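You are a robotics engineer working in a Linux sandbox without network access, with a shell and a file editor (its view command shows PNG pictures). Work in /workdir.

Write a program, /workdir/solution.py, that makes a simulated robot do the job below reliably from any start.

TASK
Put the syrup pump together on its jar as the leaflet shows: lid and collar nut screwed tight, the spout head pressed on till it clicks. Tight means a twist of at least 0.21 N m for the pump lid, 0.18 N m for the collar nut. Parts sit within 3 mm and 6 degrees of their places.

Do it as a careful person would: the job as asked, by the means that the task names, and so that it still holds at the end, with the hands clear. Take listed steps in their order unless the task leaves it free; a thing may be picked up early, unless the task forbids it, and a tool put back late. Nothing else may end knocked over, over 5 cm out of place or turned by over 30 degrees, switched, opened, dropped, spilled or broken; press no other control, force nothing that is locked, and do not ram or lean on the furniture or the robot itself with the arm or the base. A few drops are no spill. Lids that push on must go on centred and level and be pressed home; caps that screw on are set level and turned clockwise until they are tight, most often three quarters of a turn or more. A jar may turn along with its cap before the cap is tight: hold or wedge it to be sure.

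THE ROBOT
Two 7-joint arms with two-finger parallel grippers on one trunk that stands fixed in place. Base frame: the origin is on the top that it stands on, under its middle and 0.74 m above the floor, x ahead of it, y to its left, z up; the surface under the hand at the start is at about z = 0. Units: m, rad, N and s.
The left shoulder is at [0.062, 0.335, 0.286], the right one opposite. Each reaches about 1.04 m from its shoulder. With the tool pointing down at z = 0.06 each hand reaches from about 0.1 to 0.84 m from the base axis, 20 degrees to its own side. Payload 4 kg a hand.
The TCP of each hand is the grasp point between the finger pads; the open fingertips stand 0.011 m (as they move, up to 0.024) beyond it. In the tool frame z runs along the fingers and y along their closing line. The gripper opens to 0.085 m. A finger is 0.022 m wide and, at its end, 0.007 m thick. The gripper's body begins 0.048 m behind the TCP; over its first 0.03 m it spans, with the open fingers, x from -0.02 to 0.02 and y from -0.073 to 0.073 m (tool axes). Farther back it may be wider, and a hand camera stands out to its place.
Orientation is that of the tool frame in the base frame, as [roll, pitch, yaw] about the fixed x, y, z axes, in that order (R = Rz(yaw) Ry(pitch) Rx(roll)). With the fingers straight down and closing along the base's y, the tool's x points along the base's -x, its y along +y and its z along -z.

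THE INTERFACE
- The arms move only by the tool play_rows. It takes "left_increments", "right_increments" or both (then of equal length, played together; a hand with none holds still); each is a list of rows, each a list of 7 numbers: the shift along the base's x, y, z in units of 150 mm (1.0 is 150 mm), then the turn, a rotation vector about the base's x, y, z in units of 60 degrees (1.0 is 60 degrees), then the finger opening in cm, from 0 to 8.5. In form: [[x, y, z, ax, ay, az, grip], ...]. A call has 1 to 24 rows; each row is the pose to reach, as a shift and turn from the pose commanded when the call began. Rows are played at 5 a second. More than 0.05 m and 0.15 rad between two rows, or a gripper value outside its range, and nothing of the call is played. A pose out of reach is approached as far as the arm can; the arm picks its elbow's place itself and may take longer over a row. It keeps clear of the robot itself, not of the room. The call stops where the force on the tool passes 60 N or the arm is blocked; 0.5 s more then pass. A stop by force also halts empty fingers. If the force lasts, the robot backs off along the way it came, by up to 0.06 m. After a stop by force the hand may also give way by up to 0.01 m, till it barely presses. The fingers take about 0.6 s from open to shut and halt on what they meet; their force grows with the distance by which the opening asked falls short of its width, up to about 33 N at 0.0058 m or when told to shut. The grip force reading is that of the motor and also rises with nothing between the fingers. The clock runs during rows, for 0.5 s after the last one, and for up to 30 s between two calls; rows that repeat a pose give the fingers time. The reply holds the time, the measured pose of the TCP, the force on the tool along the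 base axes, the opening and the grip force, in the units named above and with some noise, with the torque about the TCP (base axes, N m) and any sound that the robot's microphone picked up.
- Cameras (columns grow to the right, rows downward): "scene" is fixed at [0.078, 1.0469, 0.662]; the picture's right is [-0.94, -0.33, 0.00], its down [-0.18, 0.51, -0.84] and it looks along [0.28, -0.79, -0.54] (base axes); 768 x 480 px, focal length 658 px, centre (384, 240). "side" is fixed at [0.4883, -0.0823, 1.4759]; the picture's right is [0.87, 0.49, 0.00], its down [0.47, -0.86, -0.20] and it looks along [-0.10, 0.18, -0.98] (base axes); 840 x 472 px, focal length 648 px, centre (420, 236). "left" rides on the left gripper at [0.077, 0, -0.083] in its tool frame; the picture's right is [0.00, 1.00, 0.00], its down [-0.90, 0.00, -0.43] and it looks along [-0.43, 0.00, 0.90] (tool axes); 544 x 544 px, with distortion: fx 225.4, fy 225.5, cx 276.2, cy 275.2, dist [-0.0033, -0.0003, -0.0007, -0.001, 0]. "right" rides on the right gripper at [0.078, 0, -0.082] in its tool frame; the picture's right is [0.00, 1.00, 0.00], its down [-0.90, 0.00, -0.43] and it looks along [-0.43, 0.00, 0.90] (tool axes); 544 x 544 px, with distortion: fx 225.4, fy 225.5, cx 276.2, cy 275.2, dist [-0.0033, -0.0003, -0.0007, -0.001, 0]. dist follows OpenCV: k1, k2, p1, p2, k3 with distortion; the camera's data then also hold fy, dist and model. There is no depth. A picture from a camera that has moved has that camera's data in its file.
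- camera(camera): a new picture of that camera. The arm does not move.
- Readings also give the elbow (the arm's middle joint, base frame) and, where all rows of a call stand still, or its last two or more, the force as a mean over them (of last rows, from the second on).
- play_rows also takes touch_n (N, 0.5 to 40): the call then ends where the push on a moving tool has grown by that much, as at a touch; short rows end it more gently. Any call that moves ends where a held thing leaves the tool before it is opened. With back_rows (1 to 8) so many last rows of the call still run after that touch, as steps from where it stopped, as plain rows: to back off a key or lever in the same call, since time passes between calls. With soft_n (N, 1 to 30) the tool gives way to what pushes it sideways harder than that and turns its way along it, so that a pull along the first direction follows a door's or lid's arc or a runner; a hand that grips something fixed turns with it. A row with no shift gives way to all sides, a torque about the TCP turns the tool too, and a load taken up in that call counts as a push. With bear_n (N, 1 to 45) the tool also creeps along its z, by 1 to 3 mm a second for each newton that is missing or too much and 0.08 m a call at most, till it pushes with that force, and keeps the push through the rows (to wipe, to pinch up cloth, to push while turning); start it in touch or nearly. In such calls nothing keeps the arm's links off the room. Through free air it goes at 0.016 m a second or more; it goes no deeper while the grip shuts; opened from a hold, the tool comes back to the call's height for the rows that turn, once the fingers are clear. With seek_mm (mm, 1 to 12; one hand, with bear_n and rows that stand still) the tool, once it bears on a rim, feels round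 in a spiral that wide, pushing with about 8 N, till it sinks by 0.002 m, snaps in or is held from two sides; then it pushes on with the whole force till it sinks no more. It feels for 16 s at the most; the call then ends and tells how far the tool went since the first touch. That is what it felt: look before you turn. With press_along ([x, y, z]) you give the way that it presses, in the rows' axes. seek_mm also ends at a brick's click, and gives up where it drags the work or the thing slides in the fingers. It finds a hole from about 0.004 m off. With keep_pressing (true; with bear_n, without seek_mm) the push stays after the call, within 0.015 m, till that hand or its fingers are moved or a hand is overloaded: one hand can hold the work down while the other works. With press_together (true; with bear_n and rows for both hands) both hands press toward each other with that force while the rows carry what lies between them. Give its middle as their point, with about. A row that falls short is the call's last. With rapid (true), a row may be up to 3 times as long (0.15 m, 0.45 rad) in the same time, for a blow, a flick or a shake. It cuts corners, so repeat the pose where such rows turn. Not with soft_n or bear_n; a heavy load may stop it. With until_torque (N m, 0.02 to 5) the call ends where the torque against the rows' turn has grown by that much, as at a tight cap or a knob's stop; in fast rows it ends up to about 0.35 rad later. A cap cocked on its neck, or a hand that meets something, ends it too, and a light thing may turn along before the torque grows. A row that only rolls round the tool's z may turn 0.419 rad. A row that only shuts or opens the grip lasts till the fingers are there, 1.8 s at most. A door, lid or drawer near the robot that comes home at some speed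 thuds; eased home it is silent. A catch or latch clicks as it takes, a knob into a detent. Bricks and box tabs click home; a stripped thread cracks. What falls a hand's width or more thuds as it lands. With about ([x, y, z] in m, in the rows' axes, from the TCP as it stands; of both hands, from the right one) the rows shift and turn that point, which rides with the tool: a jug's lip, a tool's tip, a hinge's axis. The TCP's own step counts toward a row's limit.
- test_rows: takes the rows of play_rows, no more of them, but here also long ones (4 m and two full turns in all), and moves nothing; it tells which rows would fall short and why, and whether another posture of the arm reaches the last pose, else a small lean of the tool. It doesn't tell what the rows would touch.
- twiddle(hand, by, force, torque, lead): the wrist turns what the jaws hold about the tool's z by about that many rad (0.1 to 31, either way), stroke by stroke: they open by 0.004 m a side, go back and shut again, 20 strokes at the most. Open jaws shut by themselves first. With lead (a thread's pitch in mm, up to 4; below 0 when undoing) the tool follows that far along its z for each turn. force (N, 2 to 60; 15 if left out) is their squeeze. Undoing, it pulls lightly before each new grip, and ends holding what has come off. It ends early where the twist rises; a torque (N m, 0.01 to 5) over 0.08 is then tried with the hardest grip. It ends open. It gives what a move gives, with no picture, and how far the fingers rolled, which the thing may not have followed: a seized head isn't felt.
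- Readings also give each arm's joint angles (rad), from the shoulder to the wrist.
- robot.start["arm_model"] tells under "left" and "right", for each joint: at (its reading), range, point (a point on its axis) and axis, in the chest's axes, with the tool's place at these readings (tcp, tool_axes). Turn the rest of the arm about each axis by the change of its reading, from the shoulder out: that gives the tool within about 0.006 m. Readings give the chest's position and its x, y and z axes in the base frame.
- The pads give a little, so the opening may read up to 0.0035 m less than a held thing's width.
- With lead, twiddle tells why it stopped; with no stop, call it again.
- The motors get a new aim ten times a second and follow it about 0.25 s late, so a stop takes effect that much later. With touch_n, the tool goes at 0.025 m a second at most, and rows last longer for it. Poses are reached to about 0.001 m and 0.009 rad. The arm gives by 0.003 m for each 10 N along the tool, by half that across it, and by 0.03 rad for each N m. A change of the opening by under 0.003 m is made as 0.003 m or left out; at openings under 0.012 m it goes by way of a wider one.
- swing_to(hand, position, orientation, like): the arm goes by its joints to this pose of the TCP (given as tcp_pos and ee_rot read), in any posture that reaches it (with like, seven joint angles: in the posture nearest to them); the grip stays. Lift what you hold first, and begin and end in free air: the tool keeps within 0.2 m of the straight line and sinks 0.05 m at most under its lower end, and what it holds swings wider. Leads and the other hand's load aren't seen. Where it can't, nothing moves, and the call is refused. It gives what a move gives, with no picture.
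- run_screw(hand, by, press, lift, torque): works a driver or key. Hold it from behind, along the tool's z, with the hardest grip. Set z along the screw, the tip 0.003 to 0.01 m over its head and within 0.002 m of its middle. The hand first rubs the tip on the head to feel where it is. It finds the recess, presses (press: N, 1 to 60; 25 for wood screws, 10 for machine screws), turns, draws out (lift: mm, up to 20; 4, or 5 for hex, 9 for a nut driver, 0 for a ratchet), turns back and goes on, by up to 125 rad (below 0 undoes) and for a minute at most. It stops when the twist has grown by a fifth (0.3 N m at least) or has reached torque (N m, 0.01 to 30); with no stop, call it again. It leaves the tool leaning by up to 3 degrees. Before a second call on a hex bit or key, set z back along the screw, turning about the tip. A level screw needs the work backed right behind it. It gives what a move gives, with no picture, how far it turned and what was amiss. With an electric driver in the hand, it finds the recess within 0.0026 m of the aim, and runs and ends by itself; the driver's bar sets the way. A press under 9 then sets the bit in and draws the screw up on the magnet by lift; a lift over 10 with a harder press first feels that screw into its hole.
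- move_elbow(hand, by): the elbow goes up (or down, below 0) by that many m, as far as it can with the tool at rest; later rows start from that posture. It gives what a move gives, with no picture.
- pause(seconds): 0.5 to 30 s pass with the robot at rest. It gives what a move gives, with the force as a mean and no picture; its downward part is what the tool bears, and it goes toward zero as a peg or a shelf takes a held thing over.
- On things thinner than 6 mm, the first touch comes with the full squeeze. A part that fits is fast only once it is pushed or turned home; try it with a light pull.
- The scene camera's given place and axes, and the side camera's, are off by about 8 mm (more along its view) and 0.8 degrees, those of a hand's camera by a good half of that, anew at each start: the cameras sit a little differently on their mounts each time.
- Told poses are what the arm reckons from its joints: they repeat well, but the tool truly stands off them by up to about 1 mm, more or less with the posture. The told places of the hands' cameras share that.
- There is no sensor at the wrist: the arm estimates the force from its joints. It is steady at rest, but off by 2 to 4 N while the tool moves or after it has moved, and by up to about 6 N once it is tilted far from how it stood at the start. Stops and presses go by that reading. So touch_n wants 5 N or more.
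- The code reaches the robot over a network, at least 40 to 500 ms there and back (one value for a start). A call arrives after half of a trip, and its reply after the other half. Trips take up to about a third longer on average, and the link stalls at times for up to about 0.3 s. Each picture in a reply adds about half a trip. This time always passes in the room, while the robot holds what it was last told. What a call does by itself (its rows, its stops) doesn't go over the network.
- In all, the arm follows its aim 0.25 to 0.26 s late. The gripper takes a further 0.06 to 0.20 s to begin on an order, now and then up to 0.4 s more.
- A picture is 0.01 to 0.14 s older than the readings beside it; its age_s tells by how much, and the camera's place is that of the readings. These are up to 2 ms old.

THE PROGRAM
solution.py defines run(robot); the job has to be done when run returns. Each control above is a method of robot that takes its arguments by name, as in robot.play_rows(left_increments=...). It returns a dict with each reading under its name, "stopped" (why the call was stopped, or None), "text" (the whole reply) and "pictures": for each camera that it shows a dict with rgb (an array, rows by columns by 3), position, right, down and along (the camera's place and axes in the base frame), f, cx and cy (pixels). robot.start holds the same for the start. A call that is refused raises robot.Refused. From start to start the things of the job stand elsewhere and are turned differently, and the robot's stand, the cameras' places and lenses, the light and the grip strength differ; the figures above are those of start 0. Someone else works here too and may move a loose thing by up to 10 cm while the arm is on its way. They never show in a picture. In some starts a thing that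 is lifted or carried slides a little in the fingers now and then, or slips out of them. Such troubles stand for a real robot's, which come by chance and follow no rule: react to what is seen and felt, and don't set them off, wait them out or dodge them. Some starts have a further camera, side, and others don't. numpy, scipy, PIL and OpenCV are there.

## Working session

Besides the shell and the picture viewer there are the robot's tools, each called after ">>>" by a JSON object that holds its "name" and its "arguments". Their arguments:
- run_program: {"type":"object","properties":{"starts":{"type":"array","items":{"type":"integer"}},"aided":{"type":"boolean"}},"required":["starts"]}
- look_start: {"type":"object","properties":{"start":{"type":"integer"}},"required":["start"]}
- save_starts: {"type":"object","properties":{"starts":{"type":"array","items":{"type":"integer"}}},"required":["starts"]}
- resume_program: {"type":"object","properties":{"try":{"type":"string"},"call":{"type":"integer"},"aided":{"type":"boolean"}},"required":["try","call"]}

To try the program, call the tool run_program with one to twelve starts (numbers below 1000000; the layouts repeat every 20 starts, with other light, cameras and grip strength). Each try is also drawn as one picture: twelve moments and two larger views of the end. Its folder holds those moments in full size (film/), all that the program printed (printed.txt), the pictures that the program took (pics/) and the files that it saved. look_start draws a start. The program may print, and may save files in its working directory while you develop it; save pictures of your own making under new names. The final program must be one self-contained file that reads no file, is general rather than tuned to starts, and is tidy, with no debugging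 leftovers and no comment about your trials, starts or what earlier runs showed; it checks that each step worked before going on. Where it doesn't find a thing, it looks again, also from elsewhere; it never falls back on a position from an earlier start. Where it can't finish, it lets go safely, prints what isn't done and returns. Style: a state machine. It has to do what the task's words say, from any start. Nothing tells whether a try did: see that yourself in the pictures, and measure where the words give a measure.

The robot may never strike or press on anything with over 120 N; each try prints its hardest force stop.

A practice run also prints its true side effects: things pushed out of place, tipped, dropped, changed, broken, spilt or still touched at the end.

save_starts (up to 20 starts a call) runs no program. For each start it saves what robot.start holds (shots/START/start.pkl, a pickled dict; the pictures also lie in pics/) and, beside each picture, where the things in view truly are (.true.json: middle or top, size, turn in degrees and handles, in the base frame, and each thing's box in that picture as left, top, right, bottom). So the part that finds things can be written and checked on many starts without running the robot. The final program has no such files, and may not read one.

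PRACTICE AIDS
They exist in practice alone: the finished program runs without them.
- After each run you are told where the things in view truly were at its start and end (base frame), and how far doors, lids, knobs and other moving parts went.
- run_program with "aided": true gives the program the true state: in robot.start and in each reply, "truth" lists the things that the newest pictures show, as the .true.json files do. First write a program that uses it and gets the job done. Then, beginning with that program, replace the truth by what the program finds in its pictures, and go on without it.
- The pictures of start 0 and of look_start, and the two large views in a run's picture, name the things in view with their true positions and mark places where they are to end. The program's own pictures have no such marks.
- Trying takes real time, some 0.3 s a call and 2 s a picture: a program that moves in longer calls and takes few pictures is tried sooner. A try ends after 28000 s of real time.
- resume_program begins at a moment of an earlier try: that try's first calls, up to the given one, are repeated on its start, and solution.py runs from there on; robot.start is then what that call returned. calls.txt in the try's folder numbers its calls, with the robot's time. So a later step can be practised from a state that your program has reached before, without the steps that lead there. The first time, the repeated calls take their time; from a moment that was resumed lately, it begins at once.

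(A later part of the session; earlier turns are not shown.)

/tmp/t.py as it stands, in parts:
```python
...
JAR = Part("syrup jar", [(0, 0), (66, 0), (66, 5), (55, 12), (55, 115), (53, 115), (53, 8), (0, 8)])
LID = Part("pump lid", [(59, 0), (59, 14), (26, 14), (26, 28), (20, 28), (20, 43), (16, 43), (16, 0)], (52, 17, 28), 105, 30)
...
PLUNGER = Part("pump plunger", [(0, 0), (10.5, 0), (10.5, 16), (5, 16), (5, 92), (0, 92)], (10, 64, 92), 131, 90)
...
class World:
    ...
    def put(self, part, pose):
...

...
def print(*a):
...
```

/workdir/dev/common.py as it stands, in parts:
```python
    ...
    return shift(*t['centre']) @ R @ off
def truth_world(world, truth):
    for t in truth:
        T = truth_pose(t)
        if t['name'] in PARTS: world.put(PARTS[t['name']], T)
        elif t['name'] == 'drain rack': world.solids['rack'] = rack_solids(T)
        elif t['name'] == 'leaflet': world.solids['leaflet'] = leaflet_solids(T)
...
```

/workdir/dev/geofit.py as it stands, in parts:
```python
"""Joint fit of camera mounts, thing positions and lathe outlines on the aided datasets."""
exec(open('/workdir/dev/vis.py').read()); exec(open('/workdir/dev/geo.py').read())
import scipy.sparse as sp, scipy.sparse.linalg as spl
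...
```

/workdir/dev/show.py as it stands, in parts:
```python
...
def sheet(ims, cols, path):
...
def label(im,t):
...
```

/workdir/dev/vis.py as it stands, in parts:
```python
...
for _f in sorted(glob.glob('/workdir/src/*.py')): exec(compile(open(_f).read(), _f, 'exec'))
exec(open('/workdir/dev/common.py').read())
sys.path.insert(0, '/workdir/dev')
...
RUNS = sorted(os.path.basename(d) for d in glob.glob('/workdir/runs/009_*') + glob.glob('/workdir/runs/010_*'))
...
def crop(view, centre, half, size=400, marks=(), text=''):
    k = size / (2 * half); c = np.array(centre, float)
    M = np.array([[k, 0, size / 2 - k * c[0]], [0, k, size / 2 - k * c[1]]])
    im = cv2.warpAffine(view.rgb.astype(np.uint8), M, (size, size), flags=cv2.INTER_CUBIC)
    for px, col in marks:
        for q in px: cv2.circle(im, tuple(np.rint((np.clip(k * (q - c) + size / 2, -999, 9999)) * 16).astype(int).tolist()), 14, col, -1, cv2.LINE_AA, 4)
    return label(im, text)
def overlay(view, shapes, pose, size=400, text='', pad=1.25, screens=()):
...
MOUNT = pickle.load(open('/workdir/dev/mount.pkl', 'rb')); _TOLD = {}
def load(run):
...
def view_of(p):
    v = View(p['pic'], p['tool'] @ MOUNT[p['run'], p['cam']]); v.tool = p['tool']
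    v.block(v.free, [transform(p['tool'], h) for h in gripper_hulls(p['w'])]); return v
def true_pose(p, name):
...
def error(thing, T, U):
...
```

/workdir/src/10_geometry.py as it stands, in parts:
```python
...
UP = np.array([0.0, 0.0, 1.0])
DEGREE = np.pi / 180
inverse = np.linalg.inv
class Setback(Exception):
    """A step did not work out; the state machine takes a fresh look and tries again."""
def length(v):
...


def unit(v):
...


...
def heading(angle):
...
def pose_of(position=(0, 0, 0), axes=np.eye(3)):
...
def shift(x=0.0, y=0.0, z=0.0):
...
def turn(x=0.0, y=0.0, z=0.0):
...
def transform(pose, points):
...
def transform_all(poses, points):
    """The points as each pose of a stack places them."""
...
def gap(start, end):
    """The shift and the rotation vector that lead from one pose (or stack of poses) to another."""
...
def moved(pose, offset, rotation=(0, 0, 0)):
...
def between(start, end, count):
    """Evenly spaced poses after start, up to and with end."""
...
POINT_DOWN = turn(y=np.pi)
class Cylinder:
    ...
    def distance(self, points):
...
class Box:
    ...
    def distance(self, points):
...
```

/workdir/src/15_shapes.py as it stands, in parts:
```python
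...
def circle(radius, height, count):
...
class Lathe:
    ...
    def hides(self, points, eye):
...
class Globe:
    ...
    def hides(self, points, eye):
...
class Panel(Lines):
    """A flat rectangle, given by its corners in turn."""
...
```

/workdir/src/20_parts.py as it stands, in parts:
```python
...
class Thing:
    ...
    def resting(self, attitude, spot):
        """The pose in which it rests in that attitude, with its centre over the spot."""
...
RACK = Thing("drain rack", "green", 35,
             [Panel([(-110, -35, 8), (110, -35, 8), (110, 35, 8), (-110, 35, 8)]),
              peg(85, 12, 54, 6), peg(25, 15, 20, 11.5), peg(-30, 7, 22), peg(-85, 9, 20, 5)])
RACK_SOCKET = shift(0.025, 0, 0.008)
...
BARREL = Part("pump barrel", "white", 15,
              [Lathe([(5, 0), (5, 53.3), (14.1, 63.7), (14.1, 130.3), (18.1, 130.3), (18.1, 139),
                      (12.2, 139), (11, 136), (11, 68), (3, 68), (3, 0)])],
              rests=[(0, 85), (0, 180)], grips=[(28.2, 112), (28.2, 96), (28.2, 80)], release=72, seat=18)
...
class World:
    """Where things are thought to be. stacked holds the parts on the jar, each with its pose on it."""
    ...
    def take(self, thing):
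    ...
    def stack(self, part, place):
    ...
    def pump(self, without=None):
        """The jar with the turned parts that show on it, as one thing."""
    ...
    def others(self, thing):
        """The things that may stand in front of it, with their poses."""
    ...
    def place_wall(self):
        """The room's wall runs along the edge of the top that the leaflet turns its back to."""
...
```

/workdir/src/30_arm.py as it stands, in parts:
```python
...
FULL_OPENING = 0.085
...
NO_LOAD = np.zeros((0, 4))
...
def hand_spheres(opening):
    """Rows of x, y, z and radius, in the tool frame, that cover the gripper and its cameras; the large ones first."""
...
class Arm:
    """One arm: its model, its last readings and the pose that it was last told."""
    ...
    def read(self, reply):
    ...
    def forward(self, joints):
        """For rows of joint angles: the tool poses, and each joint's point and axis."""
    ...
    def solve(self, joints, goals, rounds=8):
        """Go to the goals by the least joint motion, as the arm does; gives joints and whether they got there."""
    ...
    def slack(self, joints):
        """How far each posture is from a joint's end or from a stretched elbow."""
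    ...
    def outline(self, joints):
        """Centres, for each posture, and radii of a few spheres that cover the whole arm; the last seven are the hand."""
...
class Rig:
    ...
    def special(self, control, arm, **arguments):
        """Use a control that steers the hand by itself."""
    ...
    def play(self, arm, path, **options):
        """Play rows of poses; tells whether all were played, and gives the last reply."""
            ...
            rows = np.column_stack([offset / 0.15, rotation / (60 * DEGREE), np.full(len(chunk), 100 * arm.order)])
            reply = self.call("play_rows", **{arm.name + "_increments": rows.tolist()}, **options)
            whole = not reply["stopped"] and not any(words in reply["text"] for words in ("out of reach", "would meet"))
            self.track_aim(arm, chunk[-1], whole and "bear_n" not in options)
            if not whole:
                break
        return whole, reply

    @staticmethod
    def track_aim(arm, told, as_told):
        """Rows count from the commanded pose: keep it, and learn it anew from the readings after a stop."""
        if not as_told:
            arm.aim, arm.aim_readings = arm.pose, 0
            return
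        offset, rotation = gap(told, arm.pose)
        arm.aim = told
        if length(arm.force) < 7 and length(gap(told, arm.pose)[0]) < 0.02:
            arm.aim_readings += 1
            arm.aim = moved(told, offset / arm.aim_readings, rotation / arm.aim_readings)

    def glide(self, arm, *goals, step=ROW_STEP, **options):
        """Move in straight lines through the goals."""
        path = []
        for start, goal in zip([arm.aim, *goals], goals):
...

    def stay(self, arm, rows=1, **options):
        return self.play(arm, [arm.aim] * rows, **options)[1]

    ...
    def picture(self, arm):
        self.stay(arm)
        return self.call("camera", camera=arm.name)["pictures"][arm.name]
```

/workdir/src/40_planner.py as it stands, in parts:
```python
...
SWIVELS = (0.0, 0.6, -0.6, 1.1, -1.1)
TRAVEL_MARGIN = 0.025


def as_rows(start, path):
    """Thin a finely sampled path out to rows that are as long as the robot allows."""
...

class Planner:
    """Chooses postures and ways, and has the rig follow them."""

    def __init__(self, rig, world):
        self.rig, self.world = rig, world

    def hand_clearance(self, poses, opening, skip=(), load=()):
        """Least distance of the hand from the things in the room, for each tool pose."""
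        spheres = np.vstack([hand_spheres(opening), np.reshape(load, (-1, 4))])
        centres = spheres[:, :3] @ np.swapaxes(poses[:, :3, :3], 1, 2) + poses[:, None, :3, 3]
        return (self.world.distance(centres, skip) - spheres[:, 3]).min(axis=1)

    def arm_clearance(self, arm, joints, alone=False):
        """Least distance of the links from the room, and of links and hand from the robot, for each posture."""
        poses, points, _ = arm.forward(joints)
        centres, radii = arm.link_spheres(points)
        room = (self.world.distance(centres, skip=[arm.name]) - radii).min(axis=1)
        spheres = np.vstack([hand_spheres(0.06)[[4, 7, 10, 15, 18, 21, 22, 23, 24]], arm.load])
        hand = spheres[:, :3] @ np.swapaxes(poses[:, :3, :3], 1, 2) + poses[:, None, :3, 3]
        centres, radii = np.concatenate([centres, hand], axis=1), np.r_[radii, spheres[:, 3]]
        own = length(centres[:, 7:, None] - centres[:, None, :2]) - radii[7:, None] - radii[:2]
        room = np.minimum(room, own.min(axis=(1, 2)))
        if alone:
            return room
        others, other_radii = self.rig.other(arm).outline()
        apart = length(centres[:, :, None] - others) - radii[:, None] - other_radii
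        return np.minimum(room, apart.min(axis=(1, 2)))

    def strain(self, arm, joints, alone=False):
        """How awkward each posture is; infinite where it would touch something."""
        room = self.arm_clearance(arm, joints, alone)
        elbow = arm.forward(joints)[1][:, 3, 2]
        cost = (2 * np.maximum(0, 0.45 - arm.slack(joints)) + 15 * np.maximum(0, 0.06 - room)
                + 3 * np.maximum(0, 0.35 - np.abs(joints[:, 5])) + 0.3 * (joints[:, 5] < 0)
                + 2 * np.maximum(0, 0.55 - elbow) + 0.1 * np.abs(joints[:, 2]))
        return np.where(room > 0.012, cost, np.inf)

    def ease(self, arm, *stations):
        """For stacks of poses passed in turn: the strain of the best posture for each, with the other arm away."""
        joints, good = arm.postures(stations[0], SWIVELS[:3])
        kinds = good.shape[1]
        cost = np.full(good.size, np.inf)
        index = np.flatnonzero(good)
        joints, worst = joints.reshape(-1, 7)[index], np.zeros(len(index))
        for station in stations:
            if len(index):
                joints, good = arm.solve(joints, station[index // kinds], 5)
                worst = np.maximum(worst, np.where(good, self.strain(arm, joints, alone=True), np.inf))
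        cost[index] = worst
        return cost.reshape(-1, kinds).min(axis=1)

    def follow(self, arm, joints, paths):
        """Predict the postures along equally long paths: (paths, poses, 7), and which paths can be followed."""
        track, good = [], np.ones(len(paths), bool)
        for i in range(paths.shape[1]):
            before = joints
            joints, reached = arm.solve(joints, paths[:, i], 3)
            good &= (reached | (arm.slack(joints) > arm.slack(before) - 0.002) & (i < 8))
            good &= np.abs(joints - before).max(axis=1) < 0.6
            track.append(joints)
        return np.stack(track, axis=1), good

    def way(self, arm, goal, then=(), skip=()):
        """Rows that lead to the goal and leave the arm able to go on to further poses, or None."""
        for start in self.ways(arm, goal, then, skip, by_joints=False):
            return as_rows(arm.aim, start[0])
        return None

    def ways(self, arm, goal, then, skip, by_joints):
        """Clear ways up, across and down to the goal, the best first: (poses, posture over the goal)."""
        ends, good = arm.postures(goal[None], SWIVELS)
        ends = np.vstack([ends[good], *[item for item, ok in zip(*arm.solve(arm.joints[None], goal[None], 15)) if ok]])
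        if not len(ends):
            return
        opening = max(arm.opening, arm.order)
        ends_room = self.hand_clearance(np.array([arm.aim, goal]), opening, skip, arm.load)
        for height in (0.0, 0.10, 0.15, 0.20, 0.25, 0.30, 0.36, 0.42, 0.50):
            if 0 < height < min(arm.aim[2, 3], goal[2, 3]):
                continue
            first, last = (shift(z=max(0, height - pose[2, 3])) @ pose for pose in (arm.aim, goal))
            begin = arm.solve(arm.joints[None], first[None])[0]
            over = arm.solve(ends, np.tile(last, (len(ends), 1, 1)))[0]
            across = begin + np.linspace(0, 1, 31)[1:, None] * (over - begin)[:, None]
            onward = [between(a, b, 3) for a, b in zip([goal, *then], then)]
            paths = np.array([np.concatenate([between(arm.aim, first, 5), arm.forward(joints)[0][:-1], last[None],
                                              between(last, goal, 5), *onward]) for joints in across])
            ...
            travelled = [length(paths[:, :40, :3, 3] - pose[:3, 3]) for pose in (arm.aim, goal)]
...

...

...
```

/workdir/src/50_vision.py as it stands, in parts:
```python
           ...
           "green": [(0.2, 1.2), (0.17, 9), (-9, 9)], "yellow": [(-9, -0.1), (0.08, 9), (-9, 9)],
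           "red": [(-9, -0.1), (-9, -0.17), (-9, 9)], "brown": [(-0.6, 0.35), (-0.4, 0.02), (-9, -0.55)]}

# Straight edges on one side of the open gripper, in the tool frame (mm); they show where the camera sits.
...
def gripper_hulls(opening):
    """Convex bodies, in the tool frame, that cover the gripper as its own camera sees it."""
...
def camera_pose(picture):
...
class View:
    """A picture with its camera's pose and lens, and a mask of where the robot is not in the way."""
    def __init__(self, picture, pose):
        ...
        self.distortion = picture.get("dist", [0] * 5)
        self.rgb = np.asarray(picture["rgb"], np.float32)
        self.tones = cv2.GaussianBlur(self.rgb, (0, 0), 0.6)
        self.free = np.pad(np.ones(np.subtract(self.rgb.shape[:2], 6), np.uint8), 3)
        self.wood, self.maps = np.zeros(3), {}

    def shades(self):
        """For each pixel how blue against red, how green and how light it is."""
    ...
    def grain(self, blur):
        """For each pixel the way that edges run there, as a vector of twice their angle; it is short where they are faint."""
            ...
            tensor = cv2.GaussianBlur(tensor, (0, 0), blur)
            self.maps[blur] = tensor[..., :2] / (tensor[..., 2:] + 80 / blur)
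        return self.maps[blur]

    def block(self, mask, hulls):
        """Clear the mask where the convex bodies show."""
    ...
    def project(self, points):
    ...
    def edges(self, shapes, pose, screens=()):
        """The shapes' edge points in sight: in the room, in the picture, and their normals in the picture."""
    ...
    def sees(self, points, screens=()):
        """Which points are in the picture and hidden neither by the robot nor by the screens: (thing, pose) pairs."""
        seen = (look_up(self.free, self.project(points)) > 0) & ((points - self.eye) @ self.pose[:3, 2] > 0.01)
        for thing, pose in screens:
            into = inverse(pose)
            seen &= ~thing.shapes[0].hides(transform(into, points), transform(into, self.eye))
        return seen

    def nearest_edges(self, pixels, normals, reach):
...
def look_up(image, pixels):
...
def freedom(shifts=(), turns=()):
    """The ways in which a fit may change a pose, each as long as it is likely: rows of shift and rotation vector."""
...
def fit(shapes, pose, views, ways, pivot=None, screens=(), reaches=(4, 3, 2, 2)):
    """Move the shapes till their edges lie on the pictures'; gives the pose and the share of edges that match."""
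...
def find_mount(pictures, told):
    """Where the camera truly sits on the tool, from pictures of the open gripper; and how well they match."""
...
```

```bash
cd /workdir && python3 - <<'E'
p='/workdir/src/40_planner.py'; s=open(p).read()
a=s.index('class Planner:')
head=s[:a].replace('''TRAVEL_MARGIN = 0.025
''','''TRAVEL_MARGIN, EMPTY_HEIGHT = 0.025, 0.17
EXITS = np.vstack([np.outer((0, 0.05, 0.1, 0.16, 0.22, 0.3, 0.4), UP),
                   *[0.11 * heading(np.arange(6) * np.pi / 3) + UP * rise for rise in (0.02, 0.14, 0.28)]])


class NoWay(Setback):
    """No clear way was found; nothing has moved."""
''')
body='''class Planner:
    """Chooses postures and ways, and has the rig follow them."""

    def __init__(self, rig, world):
        self.rig, self.world = rig, world

    def hand_room(self, poses, opening, load=NO_LOAD, **among):
        """For each tool pose the distance of each sphere of hand and load from the things in the room."""
        spheres = np.vstack([hand_spheres(opening), load])
        return self.world.distance(transform_all(poses, spheres[:, :3]), **among) - spheres[:, 3]

    def hand_clearance(self, poses, opening, load=NO_LOAD, **among):
        return self.hand_room(poses, opening, load, **among).min(axis=1)

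    def arm_clearance(self, arm, joints, alone=False):
        """Least distance of the links from the room, and of links and hand from the robot, for each posture."""
        centres, radii = arm.outline(joints)
        room = (self.world.distance(centres[:, 2:-7]) - radii[2:-7]).min(axis=1)
        room = np.minimum(room, apart(centres[:, 9:], radii[9:], centres[:, 2:4], radii[2:4]))
        if alone:
            return room
        other = self.rig.other(arm)
        return np.minimum(room, apart(centres[:, 2:], radii[2:], *other.outline(other.joints[None])))

    def strain(self, arm, joints, alone=False):
        """How awkward each posture is; infinite where it would touch something."""
        room = self.arm_clearance(arm, joints, alone)
        elbow = arm.forward(joints)[1][:, 3, 2]
        cost = (2 * np.maximum(0, 0.45 - arm.slack(joints)) + 15 * np.maximum(0, 0.06 - room)
                + 3 * np.maximum(0, 0.35 - np.abs(joints[:, 5])) + 0.3 * (joints[:, 5] < 0)
                + 2 * np.maximum(0, 0.55 - elbow) + 0.1 * np.abs(joints[:, 2]))
        return np.where(room > 0.012, cost, np.inf)

    def ease(self, arm, *stations):
        """For stacks of poses passed in turn: the strain of the best posture for each, with the other arm away."""
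        joints, good = arm.postures(stations[0], SWIVELS[:3])
        kinds = good.shape[1]
        cost = np.full(good.size, np.inf)
        index = np.flatnonzero(good)
        joints, worst = joints.reshape(-1, 7)[index], np.zeros(len(index))
        for station in stations if len(index) else ():
            joints, good = arm.solve(joints, station[index // kinds], 5)
            worst = np.maximum(worst, np.where(good, self.strain(arm, joints, alone=True), np.inf))
        cost[index] = worst
        return cost.reshape(-1, kinds).min(axis=1)

    def follow(self, arm, joints, paths):
        """Predict the postures along equally long paths: (paths, poses, 7), and which paths can be followed."""
        track, good = [], np.ones(len(paths), bool)
        for i in range(paths.shape[1]):
            before = joints
            joints, reached = arm.solve(joints, paths[:, i], 3)
            good &= reached | (arm.slack(joints) > arm.slack(before) - 0.002) & (i < 8)
            good &= np.abs(joints - before).max(axis=1) < 0.6
            track.append(joints)
        return np.stack(track, axis=1), good

    def clear_test(self, arm, goal):
        """A test for paths to the goal: hand and load keep their margin, or near the ends what room they have there."""
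        opening, ends = max(arm.opening, arm.order), np.array([arm.aim, goal])
        at_ends = np.minimum(self.hand_room(ends, opening, arm.load), 0.01) - 0.002

        def clear(paths):
            poses = paths.reshape(-1, 4, 4)
            away = np.maximum(0, length(poses[:, None, :3, 3] - ends[:, :3, 3]) - 0.04)
            needed = np.minimum(TRAVEL_MARGIN, (at_ends + 0.15 * away[..., None]).min(axis=1))
            return (self.hand_room(poses, opening, arm.load) >= needed).reshape(len(paths), -1).all(axis=1)
        return clear

    @staticmethod
    def exits(arm, pose, postures, clear):
        """Clear straight lines from a pose into free air: their poses, the postures at their ends, and their cost."""
        lines = np.array([between(pose, shift(*offset) @ pose, 5) for offset in EXITS])
        for line_, offset in zip(lines[clear(lines)], EXITS[clear(lines)]):
            joints, good = arm.solve(postures, np.tile(line_[-1], (len(postures), 1, 1)))
            if good.any() or not offset.any():
                yield line_, joints[good] if good.any() else joints, length(offset) + 3 * length(offset[:2])

    def ways(self, arm, goal):
        """Clear ways out, across and in to the goal, short ones first: 40 poses and 30 postures across for each."""
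        ends, good = arm.postures(goal[None], SWIVELS)
        direct, reached = arm.solve(arm.joints[None], goal[None], 15)
        ends = np.vstack([ends[good], direct[reached]])
        if not len(ends):
            return
        clear = self.clear_test(arm, goal)
        floor = 0 if len(arm.load) or length(gap(arm.aim, goal)[0][:2]) < 0.1 else EMPTY_HEIGHT
        outs, ins = list(self.exits(arm, arm.aim, arm.joints[None], clear)), list(self.exits(arm, goal, ends, clear))

        def cost(pair):
            (out, _, out_cost), (in_, _, in_cost) = pair
            return out_cost + in_cost + 5 * sum(max(0, floor - line_[-1, 2, 3]) for line_ in (out, in_))

        for (out, begin, _), (in_, over, _) in sorted(((a, b) for a in outs for b in ins), key=cost):
            across = begin + np.linspace(0, 1, 31)[1:, None] * (over - begin)[:, None]
            poses = arm.forward(across.reshape(-1, 7))[0].reshape(-1, 30, 4, 4)
            poses[:, -1] = in_[-1]
            good = clear(poses[:, 2::5])
            if good.any():
                good[good] = clear(poses[good])
            if good.any():
                yield np.array([[*out, *middle, *in_[-2::-1], goal] for middle in poses[good]]), across[good]

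    def best_way(self, arm, goal, then, swinging):
        """The poses of a way that the arm can follow and go on from, and its posture over the goal; or None."""
        onward = [pose for start, end in zip([goal, *then], then) for pose in between(start, end, 3)]
        allowed = min(0.012, self.arm_clearance(arm, arm.joints[None])[0] - 0.002)
        for paths, across in islice(self.ways(arm, goal), 25):
            paths = np.array([[*path, *onward] for path in paths])
            if swinging:
                track, good = self.follow(arm, across[:, -1], paths[:, 35:])
                track = np.concatenate([across, track], axis=1)
            else:
                track, good = self.follow(arm, np.tile(arm.joints, (len(paths), 1)), paths)
            good &= self.arm_clearance(arm, track.reshape(-1, 7)).reshape(len(paths), -1).min(axis=1) > allowed
            cost = self.strain(arm, track[:, -1]) + 0.1 * np.abs(np.diff(track, axis=1)).max(axis=2).sum(axis=1)
            best = np.argmin(np.where(good, cost, np.inf))
            if good[best] and np.isfinite(cost[best]):
                return paths[best, :40], across[best, -1]
        return None

    def raise_elbow(self, arm):
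        """Least-motion moves let the elbow drift sideways; bring it back up where that is clear."""
        joints, good = arm.postures(arm.pose[None])
        if not good.any():
            return
        best = min(joints[good], key=lambda item: np.abs(item - arm.joints)[4:].max())
        rise = np.diff(arm.forward(np.array([arm.joints, best]))[1][:, 3, 2])[0]
        on_the_way = arm.joints + np.linspace(0.2, 1, 5)[:, None] * (best - arm.joints)
        if rise > 0.03 and np.abs(best - arm.joints).max() < 1.8 and self.arm_clearance(arm, on_the_way).min() > 0.03:
            self.rig.special("move_elbow", arm, by=float(rise - 0.004))

    def travel(self, arm, goal, then=()):
        """Take the hand to the goal through free air, in a posture that can go on to further poses."""
        way = self.best_way(arm, goal, then, swinging=False)
        if way is None:
            self.raise_elbow(arm)
            way = self.best_way(arm, goal, then, swinging=False)
        if way is not None:
            self.rig.insist(self.rig.play(arm, as_rows(arm.aim, way[0])))
            return
        way = self.best_way(arm, goal, then, swinging=True)
        if way is None:
            raise NoWay(f"no clear way for the {arm.name} hand")
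        path, posture = way
        self.rig.insist(self.rig.glide(arm, path[4]))
        reply = self.rig.special("swing_to", arm, position=path[34, :3, 3].tolist(), like=posture.tolist(),
                                 orientation=Rotation.from_matrix(path[34, :3, :3]).as_euler("xyz").tolist())
        self.rig.insist((not reply["stopped"], reply))
        self.rig.insist(self.rig.glide(arm, goal))

    def park(self, arm, busy_at=()):
        """Hold the hand high by its own shoulder, out of the way of the other hand going to these poses."""
        places = np.array([pose_of(arm.base + heading(angle) * radius + UP * 0.45) @ turn(z=angle + np.pi) @ POINT_DOWN
                           for radius in (0.25, 0.34) for angle in np.arange(-6, 7) * np.pi / 12])
        joints, good = (item[:, 0] for item in arm.postures(places))
        way = length(places[:, :3, 3] - arm.aim[:3, 3])
        cost = np.where(good, self.strain(arm, joints, alone=True), np.inf) + 0.5 * way + 0.3 * (way > 0.01)
        cost[self.hand_clearance(places, FULL_OPENING) < TRAVEL_MARGIN] = np.inf
        busy = self.rig.other(arm)
        postures = [busy.joints]
        if len(busy_at):
            reaching, good = busy.postures(np.array(busy_at))
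            postures += [*reaching[good], (reaching[good][:1].sum(axis=0) + busy.joints) / (1 + good.any())]
        centres, radii = busy.outline(np.array(postures))
        cost += 20 * np.maximum(0, 0.12 - apart(*arm.outline(joints), centres.reshape(1, -1, 3), np.tile(radii, len(postures))))
        self.try_in_turn([(arm, places[i]) for i in np.argsort(cost)[:4] if np.isfinite(cost[i])])

    def visit(self, arms, poses, costs=0.0, tidy=True):
        """Take one of the hands to one of the poses, whichever is easiest; gives that arm."""
        costs = np.where(self.hand_clearance(poses, FULL_OPENING) > 0.02, costs, np.inf)
        options = []
        for arm in arms:
            offset, rotation = gap(np.tile(arm.aim, (len(poses), 1, 1)), poses)
            total = costs + self.ease(arm, poses) + 2 * length(offset) + 0.2 * length(rotation)
            options += [(total[i], arm, poses[i]) for i in np.flatnonzero(np.isfinite(total))]
        return self.try_in_turn([option[1:] for option in sorted(options, key=lambda option: option[0])[:4]], tidy)

    def try_in_turn(self, options, tidy=False):
        """Travel to the first (arm, pose) to which there is a way; tidy parks the other arm first."""
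        for arm, pose in options:
            try:
                if tidy:
                    self.park(self.rig.other(arm), [pose])
                if max(length(np.array(gap(arm.aim, pose)))) > 0.02:
                    self.travel(arm, pose)
                return arm
            except NoWay:
                continue
        raise NoWay("none of the wanted poses can be reached")
'''
ap='''def apart(centres, radii, others, other_radii):
    """Least distance between two sets of spheres, for each of a stack of them."""
    return (length(centres[:, :, None] - others[:, None]) - radii[:, None] - other_radii).min(axis=(1, 2))


'''
open(p,'w').write(head+ap+body)
p='/workdir/src/30_arm.py'; s=open(p).read()
s=s.replace('''    def stay(self''','''    @staticmethod
    def insist(outcome):
        """Raise a setback unless the move went all the way."""
        whole, reply = outcome
        if not whole:
            raise Setback("a move ended early: " + (reply["stopped"] or "out of reach"))

    def stay(self''')
open(p,'w').write(s)

p='/workdir/src/50_vision.py'; s=open(p).read()
s=s.replace('''        self.rgb = np.asarray(picture["rgb"], np.float32)
        self.tones = cv2.GaussianBlur(self.rgb, (0, 0), 0.6)
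        self.free = np.pad(np.ones(np.subtract(self.rgb.shape[:2], 6), np.uint8), 3)
''','''        self.tones = cv2.GaussianBlur(np.asarray(picture["rgb"], np.float32), (0, 0), 0.6)
        self.free = np.pad(np.ones(np.subtract(self.tones.shape[:2], 6), np.uint8), 3)
''')
s=s.replace('''self.maps[blur] = tensor[..., :2] / (tensor[..., 2:] + 80 / blur)''','''self.maps[blur] = (tensor[..., :2] / (tensor[..., 2:] + 80 / blur)).astype(np.float16)''')
s=s.replace('''        for thing, pose in screens:
            into = inverse(pose)
            seen &= ~thing.shapes[0].hides(transform(into, points), transform(into, self.eye))
        return seen
''','''        rays = unit(points - self.eye)
        for thing, pose in screens:
            near = np.flatnonzero(seen & (length(np.cross(rays, transform(pose, thing.centre) - self.eye)) < thing.reach))
            for shape in thing.shapes if len(near) else ():
                seen[near] &= ~shape.hides(transform(inverse(pose), points[near]), transform(inverse(pose), self.eye))
        return seen
''')
s=s.replace(''',
           "red": [(-9, -0.1), (-9, -0.17), (-9, 9)], "brown": [(-0.6, 0.35), (-0.4, 0.02), (-9, -0.55)]}''',''',
           "red": [(-9, -0.1), (-9, -0.17), (-9, 9)], "wood": [(-0.35, 0.28), (-0.2, 0.2), (-9, 9)]}''')
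open(p,'w').write(s)
E
cat > src/60_finding.py <<'E'


# ----------------------------------------------------------------------------
# Finding things: where their colour shows in all views, which pose explains the edges there
# ----------------------------------------------------------------------------

CELL = 0.003
LEVEL = np.eye(3)[:2]
LIKELY, SURE = 0.38, 0.55


def top_grid(corners, cell):
    """Points on the top between two corners."""
    x, y = np.meshgrid(*[np.arange(low, high, cell) for low, high in np.transpose(corners)], indexing="ij")
    return np.stack([x, y, np.zeros_like(x)], axis=-1)


def wood_shade(views):
    """The usual shade of the top in these views."""
    spots = top_grid([(0.03, -0.36), (0.63, 0.42)], 0.018).reshape(-1, 3)
    samples = np.vstack([look_up(view.shades(), view.project(spots[view.sees(spots)])) for view in views])
    return np.median(samples[samples[:, 0] < np.percentile(samples[:, 0], 30) + 0.12], axis=0)


def top_corners(views):
    """Two opposite corners of the top: how far its wood shows, ahead and to each side."""
    grid = top_grid([(-0.3, -1.0), (1.4, 1.0)], 0.01)
    spots = grid.reshape(-1, 3)
    seen = np.array([view.sees(spots) for view in views])
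    wood = np.array([look_up(view.tint("wood"), view.project(spots)) for view in views])
    vote = ((seen * (wood - 0.4)).sum(axis=0) / np.maximum(seen.sum(axis=0), 1)).reshape(grid.shape[:2])
    corners = []
    for marks, votes in ((grid[:, 0, 0], vote[:, 70:130].sum(axis=1)), (grid[0, :, 1], vote[45:85].sum(axis=0))):
        middle, total = np.searchsorted(marks, 0.1), np.cumsum(votes - 1)
        corners.append((marks[np.argmin(total[:middle])], marks[middle + np.argmax(total[middle:])]))
    return np.transpose(corners)


def likeness(thing, pose, views, screens=(), step=0.0, count=0):
    """How well edges and colour bear the thing out, at the best of the shifts on a level grid; gives that pose too."""
    offsets = (np.array(list(np.ndindex(2 * count + 1, 2 * count + 1))) - count) * step @ LEVEL
    centre, total, weight = transform(pose, thing.centre), np.zeros(len(offsets)), 10
    for view in views:
        points, pixels, normals = view.edges(thing.shapes, pose, screens)
        skin = transform(pose, thing.skin)
        skin = view.project(skin[view.sees(skin, screens)])
        if len(points) < 6:
            continue
        moves = (view.project(centre + offsets) - view.project(centre))[:, None]
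        blur = 2.0 ** np.clip(np.rint(np.log2(0.4 * step * view.focal[0] / length(centre - view.eye) + 0.5)), -0.5, 3)
        twice = np.column_stack([normals[:, 0] ** 2 - normals[:, 1] ** 2, 2 * normals[:, 0] * normals[:, 1]])
        sparse = slice(None, None, 1 + len(points) // 150)
        score = np.sum(look_up(view.grain(blur), pixels[sparse] + moves) * twice[sparse], axis=2).mean(axis=1)
        if len(skin):
            rim = cv2.convexHull(view.project(transform(pose, thing.corners)).astype(np.float32))[:, 0]
            rim = np.vstack([rim + share * (np.roll(rim, 1, axis=0) - rim) for share in (0, 0.33, 0.67)])
            halo = rim + 0.1 * (rim - rim.mean(axis=0)) + 2 * unit(rim - rim.mean(axis=0))
            tint = view.tint(thing.colour)
            score = (score + look_up(tint, skin + moves).mean(axis=1) - 0.5 * look_up(tint, halo + moves).mean(axis=1)) / 2
        total += len(points) * score
        weight += len(points)
    return total.max() / weight, pose_of(offsets[np.argmax(total)]) @ pose


def likely_spots(thing, views, world):
    """The places, best first, where a patch of the thing's colour and size shows from all sides."""
    grid = top_grid(world.top + [[-0.02], [0.02]], CELL)
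    if RACK in world.poses and thing not in (JAR, LEAFLET):
        grid[(np.abs(transform(inverse(world.poses[RACK]), grid))[..., :2] < (0.11, 0.035)).all(axis=2), 2] = 0.008
    covers = [(other, pose) for other, pose in world.others(thing) if other is not RACK]
    if LID in world.stacked and thing is not JAR:
        grid[length(grid[..., :2] - world.poses[LID][:2, 3]) < LID.size, 2] = world.poses[LID][2, 3] + 0.0133
    level = grid + UP * {JAR.name: 0.11, LEAFLET.name: 0.06}.get(thing.name, min(thing.height / 2, 0.014))
    shown, seen = np.zeros(grid.shape[:2]), np.zeros(grid.shape[:2])
    for view in views:
        pixels = view.project(level).astype(np.float32)
        open_ = view.block(view.free.copy(), [transform(pose, hull) for other, pose in covers for hull in other.hulls])
        weight = np.where(grid[..., 2] > 0.05, look_up(view.free, pixels), look_up(open_, pixels)) / length(level - view.eye) ** 2
        shown += weight * cv2.remap(view.tint(thing.colour), pixels, None, cv2.INTER_LINEAR)
        seen += weight
    share = shown / (seen + 2)
    near, wide = (ndimage.uniform_filter(share, 1 + 2 * int(factor * thing.size / CELL), mode="nearest") for factor in (0.7, 2.2))
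    merit = near - 0.8 * wide
    while merit.max() > 0.04:
        peak = np.unravel_index(np.argmax(merit), merit.shape)
        labels = ndimage.label((merit > 0.5 * merit[peak]) & (length(grid - grid[peak]) < 5 * thing.size))[0]
        patch = labels == labels[peak]
        yield np.r_[grid[patch].mean(axis=0)[:2], grid[peak][2]]
        merit[ndimage.distance_transform_edt(~patch) * CELL < 0.7 * thing.size] = 0


def nearest(views, point, screens):
    """The views that show the point, the nearest first."""
    return sorted((view for view in views if view.sees(point[None], screens)[0]), key=lambda view: length(view.eye - point))


def settle(thing, pose, views, screens, sway):
    """Fit a resting thing that may be off by about sway; a flat foot stays flat. Gives likeness and pose."""
    flat = abs(pose[2, 2]) > 0.999
    ways = freedom([*sway * LEVEL, UP * (0.0003 if flat else 0.003)], [*LEVEL * (0.0003 if flat else 0.08), UP * 0.15])
    reach = int(np.clip(sway / 0.004, 3, 10))
    return likeness(thing, fit(thing.shapes, pose, views, ways, None, screens, (reach, reach, 3, 2, 2))[0], views, screens)


def examine(thing, spot, views, screens):
    """The likeness and pose of the thing near a spot, whichever way it lies."""
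    views = nearest(views, spot + UP * min(thing.height / 2, 0.1), screens)
    step, trials = max(0.0015, thing.size / 5), []
    for rest in thing.rests:
        spread = np.sqrt(np.mean(length(transform(rest, thing.cloud - thing.centre)[:, :2]) ** 2))
        count = 1 if thing.round and abs(rest[2, 2]) > 0.999 else int(np.clip(np.pi * spread / step, 8, 40))
        sweep = [likeness(thing, thing.resting(turn(z=2 * np.pi * i / count) @ rest, spot), views[:3], (), step, 6)
                 for i in range(count)]
        trials += sorted(sweep, key=score_of, reverse=True)[:3]
    trials.sort(key=score_of, reverse=True)
    return max((settle(thing, pose, views[:5], screens, 3 * step) for score, pose in trials[:5] if score > 0.7 * trials[0][0]),
               key=score_of, default=(0, None))


def refind(thing, pose, views, screens, span=0.008):
    """The likeness and pose of a thing that should be within about span of the given pose."""
    centre = transform(pose, thing.centre)
    views = sorted(views, key=lambda view: length(view.eye - centre) + (not view.sees(centre[None])[0]))[:5]
    guesses = [pose, likeness(thing, pose, views, screens, span / 8, 8)[1]]
    if isinstance(thing.shapes[0], Wire):
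        guesses += [likeness(thing, pose @ turn(z=angle), views, screens, span / 8, 8)[1] for angle in (1.6, 3.1, 4.7)]
    return max((settle(thing, guess, views, screens, span / 2) for guess in guesses), key=score_of)


def score_of(find):
    return find[0]


def fit_held(part, view, inside):
    """Where the part sits in the tool's frame; it may have slid or tipped between the pads. Gives the match too."""
    x, y, z = view.tool[:3, :3].T
    expected = view.tool @ inside
    pivot = transform(view.tool, (0, 0, 0.012))
    ways = freedom([0.0007 * x, 0.0003 * y, 0.0007 * z, 0.003 * UP],
                   [0.004 * x, 0.04 * y, 0.004 * z, 0.03 * expected[:3, 2]])
    tries = []
    for drop, tip in [(0, 0)] + [(drop, tip) for drop in (0.003, 0.006, 0.009, 0.013, -0.003) for tip in (0, 0.12, -0.12)]:
        guess = pose_of(pivot - UP * drop) @ turn(*tip * y) @ pose_of(-pivot) @ expected
        pose, match = fit(part.shapes, guess, [view], ways, pivot, (), (5, 4, 3, 2, 2))
        tries.append((match - 0.04 * bool(drop), inverse(view.tool) @ pose))
    return max(tries, key=score_of)


def label_bearing(views, jar):
    """The direction that the jar's dark label faces, or None as long as no end of it has been seen well."""
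    angles = np.arange(360) * DEGREE
    votes = np.zeros(360)
    for view in views:
        light = []
        for height in (0.028, 0.039, 0.080, 0.091):
            points = jar[:3, 3] + heading(angles) * JAR.size + UP * height
            facing = np.sum(unit(view.eye - points) * heading(angles), axis=1)
            light.append(np.where(view.sees(points) & (facing > 0.25), look_up(view.shades()[..., 2], view.project(points)), np.nan))
        darker = np.fmax(*np.clip([light[0] - light[1], light[3] - light[2]], -0.1, 0.5))
        votes += np.nan_to_num(darker - 0.25) * facing
    cover = ndimage.uniform_filter1d(votes, 105, mode="wrap") * 105
    best = np.argmax(cover)
    distinct = cover[best] - max(cover[best - 6], cover[(best + 6) % 360])
    return angles[best] if cover[best] > 2 and distinct > 0.4 else None
E
cat > src/65_eyes.py <<'E'


class Eyes:
    """Takes views with the hand cameras and keeps the world up to date with them."""

    def __init__(self, rig, world):
        self.rig, self.world = rig, world
        self.first = rig.robot.start["pictures"]
        self.told = {arm: inverse(arm.pose) @ camera_pose(self.first[arm.name]) for arm in rig.arms}
        self.mounts, self.woods = {}, {}
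        self.misses = []

    def shoot(self, arm):
        """A picture, with the tool's pose and the bodies that cover the robot in it."""
        picture = self.rig.picture(arm)
        tool = camera_pose(picture) @ inverse(self.told[arm])
        covers = [transform(tool, hull) for hull in gripper_hulls(arm.opening)]
        for each in self.rig.arms:
            centres, radii = each.outline(each.joints[None])
            spheres = list(zip(centres[0], radii))
            covers += [centre + 0.85 * radius * SPHERE for centre, radius in spheres[:9 if each is arm else None]]
            covers.append(each.base + np.vstack([circle(0.046, height, 12)[0] for height in (0, 0.28)]))
        return picture, tool, covers

    def develop(self, arm, shots):
        """Views from shots; the first ones of a camera also show where it sits and how it renders the wood."""
        if arm not in self.mounts:
            self.mounts[arm] = find_mount([self.first[arm.name]] + [shot[0] for shot in shots], self.told[arm])[0]
        views = []
        for picture, tool, covers in shots:
            view = View(picture, tool @ self.mounts[arm])
            view.block(view.free, covers)
            views.append(view)
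        if arm not in self.woods:
            self.woods[arm] = wood_shade(views)
        for view, (_, tool, _) in zip(views, shots):
            view.wood, view.tool = self.woods[arm], tool
        return views

    def look(self, arm):
        return self.develop(arm, [self.shoot(arm)])[0]

    def model(self, thing):
        return self.world.pump() if thing is JAR else thing

    def refind(self, thing, views, screens=(), span=0.008):
        return refind(self.model(thing), self.world.poses[thing], views, [*self.world.others(thing), *screens], span)

    def search(self, thing, views):
        """The likeness and pose of the best find that has not let the hand down before."""
        screens = self.world.others(thing)
        finds = [(0, None)]
        if thing is PLUNGER and RACK in self.world.poses:
            finds.append(refind(thing, self.world.poses[RACK] @ RACK_SOCKET, views, screens, 0.002))
        for spot in islice(likely_spots(thing, views, self.world), 5):
            if max(finds, key=score_of)[0] < SURE + 0.1:
                finds.append(examine(self.model(thing), spot, views, screens))
        return max((find for find in finds if find[1] is None or self.missed(thing, find[1]) < 2), key=score_of)

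    def missed(self, thing, pose):
        return sum(other is thing and length(place[:3, 3] - pose[:3, 3]) < 0.01 for other, place in self.misses)

    def update(self, views):
        """See that what is known is still in its place, and search for the rest."""
        world = self.world
        if world.top is None:
            world.top = top_corners(views)
        for thing in THINGS:
            if thing in world.stacked:
                continue
            score, pose = self.refind(thing, views) if thing in world.poses else (0, None)
            if score < SURE or self.missed(thing, pose) > 1:
                kept = [(score, pose)] if pose is not None and self.missed(thing, pose) < 2 else []
                score, pose = max([*kept, self.search(thing, views)], key=score_of)
            if score > LIKELY:
                world.put(thing, pose)
            elif thing not in (RACK, LEAFLET):
                world.take(thing)
        if LEAFLET in world.poses:
            world.place_wall()
E
python3 - <<'E'
p='/workdir/dev/vis.py'; s=open(p).read()
s=s.replace("view.rgb.astype(np.uint8)","view.rgb").replace("v.tool = p['tool']\n","v.tool = p['tool']; v.rgb = p['pic']['rgb']\n")
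s+='''
class FakeRig:
    def __init__(s, run):
        st = pickle.load(open(f'/workdir/runs/{run}/log.pkl', 'rb'))[0]['reply']
        s.robot = type('R', (), dict(start=st))(); s.arms = [Arm(n, st) for n in ('left', 'right')]
    def picture(s, arm): return s.p['pic']
def eyes_for(run):
    P = load(run); rig = FakeRig(run); world = World(rig.arms); eyes = Eyes(rig, world)
    for a in rig.arms: eyes.mounts[a] = MOUNT[run, a.name]
    def shot(p):
        for a in rig.arms: a.read(p['last'])
        rig.p = p; arm = rig.arms[p['cam'] == 'right']; return arm, eyes.shoot(arm)
    def look(p):
        arm, sh = shot(p); v = eyes.develop(arm, [sh])[0]; v.rgb = p['pic']['rgb']; return v
    for a in rig.arms: eyes.develop(a, [shot(p)[1] for p in P if p['cam'] == a.name and (p['tag'].startswith('survey') or p['tag'] == '')][:4])
    return P, eyes, look
'''
open(p,'w').write(s)
p='/workdir/dev/common.py'; s=open(p).read()
a=s.index('def truth_world'); b=s.index('STD =')
s=s[:a]+s[b:]
open(p,'w').write(s)
E
cat > dev/t_survey.py <<'E'
exec(open('/workdir/dev/vis.py').read())
for run in RUNS[3:][int(sys.argv[1])::2]:
    P,eyes,look=eyes_for(run); S=[p for p in P if p['tag'].startswith('survey')]; V=[look(p) for p in S]; TT={}
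    for p in S: TT.update(p['T'])
    t0=time.time(); eyes.update(V); W=eyes.world; out=[]
    for th in THINGS:
        if th not in W.poses: out.append(th.name+' MISSING'); continue
        T=W.poses[th]; sc=likeness(th,T,nearest(V,transform(T,th.centre),())[:5],W.others(th))[0]
        e=error(th,T,true_pose(dict(T=TT),th.name)) if th.name in TT else np.zeros(4)
        out.append(f"{th.name.split()[-1][:4]} {sc:.2f}"+(f" BAD{e.round(1)}" if length(e[:3])>3 or e[3]>5 else ''))
    print(run[4:],round(time.time()-t0),W.top.ravel(),' '.join(out))
E
export OMP_NUM_THREADS=1 OPENBLAS_NUM_THREADS=1; (python3 dev/t_survey.py 0 > /tmp/o0 2>&1 & python3 dev/t_survey.py 1 > /tmp/o1 2>&1; wait); cat /tmp/o0 /tmp/o1
```

```text
start41 13 [-0.15 -0.49  1.09  0.39] jar 0.79 lid 0.79 rack 0.65 BAD[-3.1  1.2 -7.7  0.1] leaf 0.65 nut 0.74 barr 0.74 head 0.68 bush 0.73 ring 0.75 pump plunger MISSING spri 0.57 ball 0.57
start43 13 [-0.15 -0.49  0.81  0.39] jar 0.74 lid 0.77 rack 0.68 BAD[-0.9 -0.8 -7.9  0. ] leaf 0.52 nut 0.77 barr 0.70 head 0.61 bush 0.75 ring 0.81 plun 0.39 BAD[-227.2   16.4   -6.8   94.8] spri 0.55 ball 0.50
start45 11 [-0.15 -0.45  0.73  0.79] jar 0.67 lid 0.86 rack 0.68 BAD[-0.1  2.1 -7.9  0.2] leaf 0.63 nut 0.74 barr 0.71 BAD[-38.   -7.4   0.8 173.5] head 0.70 bush 0.75 ring 0.59 pump plunger MISSING spri 0.56 ball 0.57
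start49 13 [-0.1  -0.55  0.77  0.7 ] jar 0.78 lid 0.88 rack 0.72 BAD[ 0.8 -2.1 -7.8  0.2] leaf 0.73 BAD[ 3.3 -0.  -1.2  0.9] nut 0.81 barr 0.72 head 0.75 bush 0.78 ring 0.80 plun 0.36 BAD[-487.5  223.4   -5.1   93. ] spri 0.64 ball 0.63
start51 14 [-0.1  -0.55  0.77  0.7 ] jar 0.74 lid 0.90 rack 0.68 BAD[-0.  -0.5 -7.8  0.1] leaf 0.63 nut 0.82 barr 0.67 BAD[-3.4 -1.   4.5  3.5] head 0.76 bush 0.82 ring 0.51 plun 0.42 BAD[-524.5  239.    -5.    92.3] spri 0.53 ball 0.54
start42 11 [-0.14 -0.48  1.1   0.39] jar 0.69 lid 0.77 rack 0.66 BAD[-1.7  0.6 -7.9  0.2] leaf 0.57 nut 0.83 barr 0.72 head 0.66 bush 0.75 ring 0.76 pump plunger MISSING spri 0.61 ball 0.60
start44 14 [-0.15 -0.6   0.72  0.65] jar 0.63 lid 0.86 rack 0.68 BAD[-0.5 -0.4 -7.9  0.4] leaf 0.65 nut 0.76 barr 0.68 head 0.76 bush 0.74 ring 0.76 plun 0.39 BAD[-410.   208.2   -5.3   93.5] spri 0.60 ball 0.55 BAD[-3.5 -1.   0.   0. ]
start47 13 [-0.1  -0.5   0.77  0.75] jar 0.79 lid 0.83 rack 0.73 BAD[ 0.4 -0.1 -7.8  0. ] leaf 0.68 BAD[ 3.3  0.4 -1.4  0.3] nut 0.81 barr 0.74 BAD[-10.9 -36.9  -1.3 173.8] head 0.78 bush 0.75 ring 0.80 plun 0.43 BAD[-485.2  161.7   -6.7   94.2] spri 0.56 ball 0.41 BAD[ 2.2 -2.2 -0.   0. ]
start50 15 [-0.15 -0.5   0.72  0.65] jar 0.81 lid 0.85 rack 0.65 BAD[-0.  -0.4 -7.9  0.6] leaf 0.64 nut 0.79 barr 0.73 head 0.72 bush 0.71 ring 0.78 plun 0.42 BAD[-310.4   26.    -6.2   95.4] spri 0.57 ball 0.64
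start56 13 [-0.1  -0.6   0.77  0.65] jar 0.73 lid 0.91 rack 0.73 BAD[ 0.2  0.2 -7.9  0.3] leaf 0.67 nut 0.81 barr 0.72 head 0.73 bush 0.80 ring 0.79 plun 0.43 BAD[-482.1  250.9   -5.6   94.5] spri 0.61 ball 0.55
```

```bash
cd /workdir && python3 - <<'E'
p='/workdir/src/20_parts.py'; s=open(p).read()
s=s.replace('''             [Panel([(-110, -35, 8), (110, -35, 8), (110, 35, 8), (-110, 35, 8)]),
''','''             [*[Panel([(-110, -35, z), (110, -35, z), (110, 35, z), (-110, 35, z)]) for z in (8, 0)],
''')
open(p,'w').write(s)
E
cat > /tmp/l.py <<'E'
exec(open('/workdir/dev/vis.py').read())
ims=[]
P,eyes,look=eyes_for('010_start43'); V=[look(p) for p in P if p['tag'].startswith('survey')]
for x in (0.5,0.7,0.8,0.9,1.0,1.2):
    q=np.array([[x,0.2,0]]); print(x,[(look_up(v.tones,v.project(q))[0].round(),(look_up(v.shades(),v.project(q))[0]-v.wood).round(2)) for v in V if v.sees(q)[0]][:3])
for run in ('010_start45','010_start47','010_start51'):
    P,eyes,look=eyes_for(run); V=[look(p) for p in P if p['tag'].startswith('survey')]; eyes.update(V); W=eyes.world
    for th in (BARREL,PLUNGER,RACK):
        T=W.poses.get(th,W.poses[RACK]@RACK_SOCKET); vs=nearest(V,T[:3,3]+UP*0.03,())
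        ims.append(overlay(vs[0],th.shapes,T,300,f"{run} {likeness(th,T,vs[:5],W.others(th))[0]:.2f}",screens=W.others(th)))
        if th is PLUNGER: ims.append(overlay(vs[1],th.shapes,T,300,screens=W.others(th)))
sheet(ims,4,'/workdir/view/s.png')
E
python3 /tmp/l.py
```

```text
0.5 [(array([207., 172., 131.], dtype=float32), array([ 0.05, -0.01,  0.13], dtype=float32)), (array([222., 186., 141.], dtype=float32), array([ 0.04, -0.01,  0.25], dtype=float32)), (array([201., 165., 122.], dtype=float32), array([ 0.01, -0.  ,  0.09], dtype=float32))]
0.7 [(array([235., 205., 166.], dtype=float32), array([ 0.15, -0.01,  0.3 ], dtype=float32)), (array([243., 215., 170.], dtype=float32), array([ 0.13, -0.  ,  0.39], dtype=float32)), (array([235., 203., 162.], dtype=float32), array([ 0.13, -0.01,  0.29], dtype=float32))]
0.8 [(array([253., 225., 183.], dtype=float32), array([ 0.18, -0.01,  0.39], dtype=float32)), (array([251., 223., 178.], dtype=float32), array([0.16, 0.  , 0.37], dtype=float32)), (array([238., 214., 178.], dtype=float32), array([ 0.2 , -0.01,  0.34], dtype=float32))]
0.9 [(array([255., 244., 214.], dtype=float32), array([ 0.32, -0.01,  0.47], dtype=float32)), (array([255., 255., 239.], dtype=float32), array([ 0.41, -0.03,  0.56], dtype=float32))]
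1.0 [(array([254., 253., 227.], dtype=float32), array([ 0.38, -0.  ,  0.49], dtype=float32)), (array([255., 255., 255.], dtype=float32), array([ 0.47, -0.06,  0.58], dtype=float32))]
1.2 []
```

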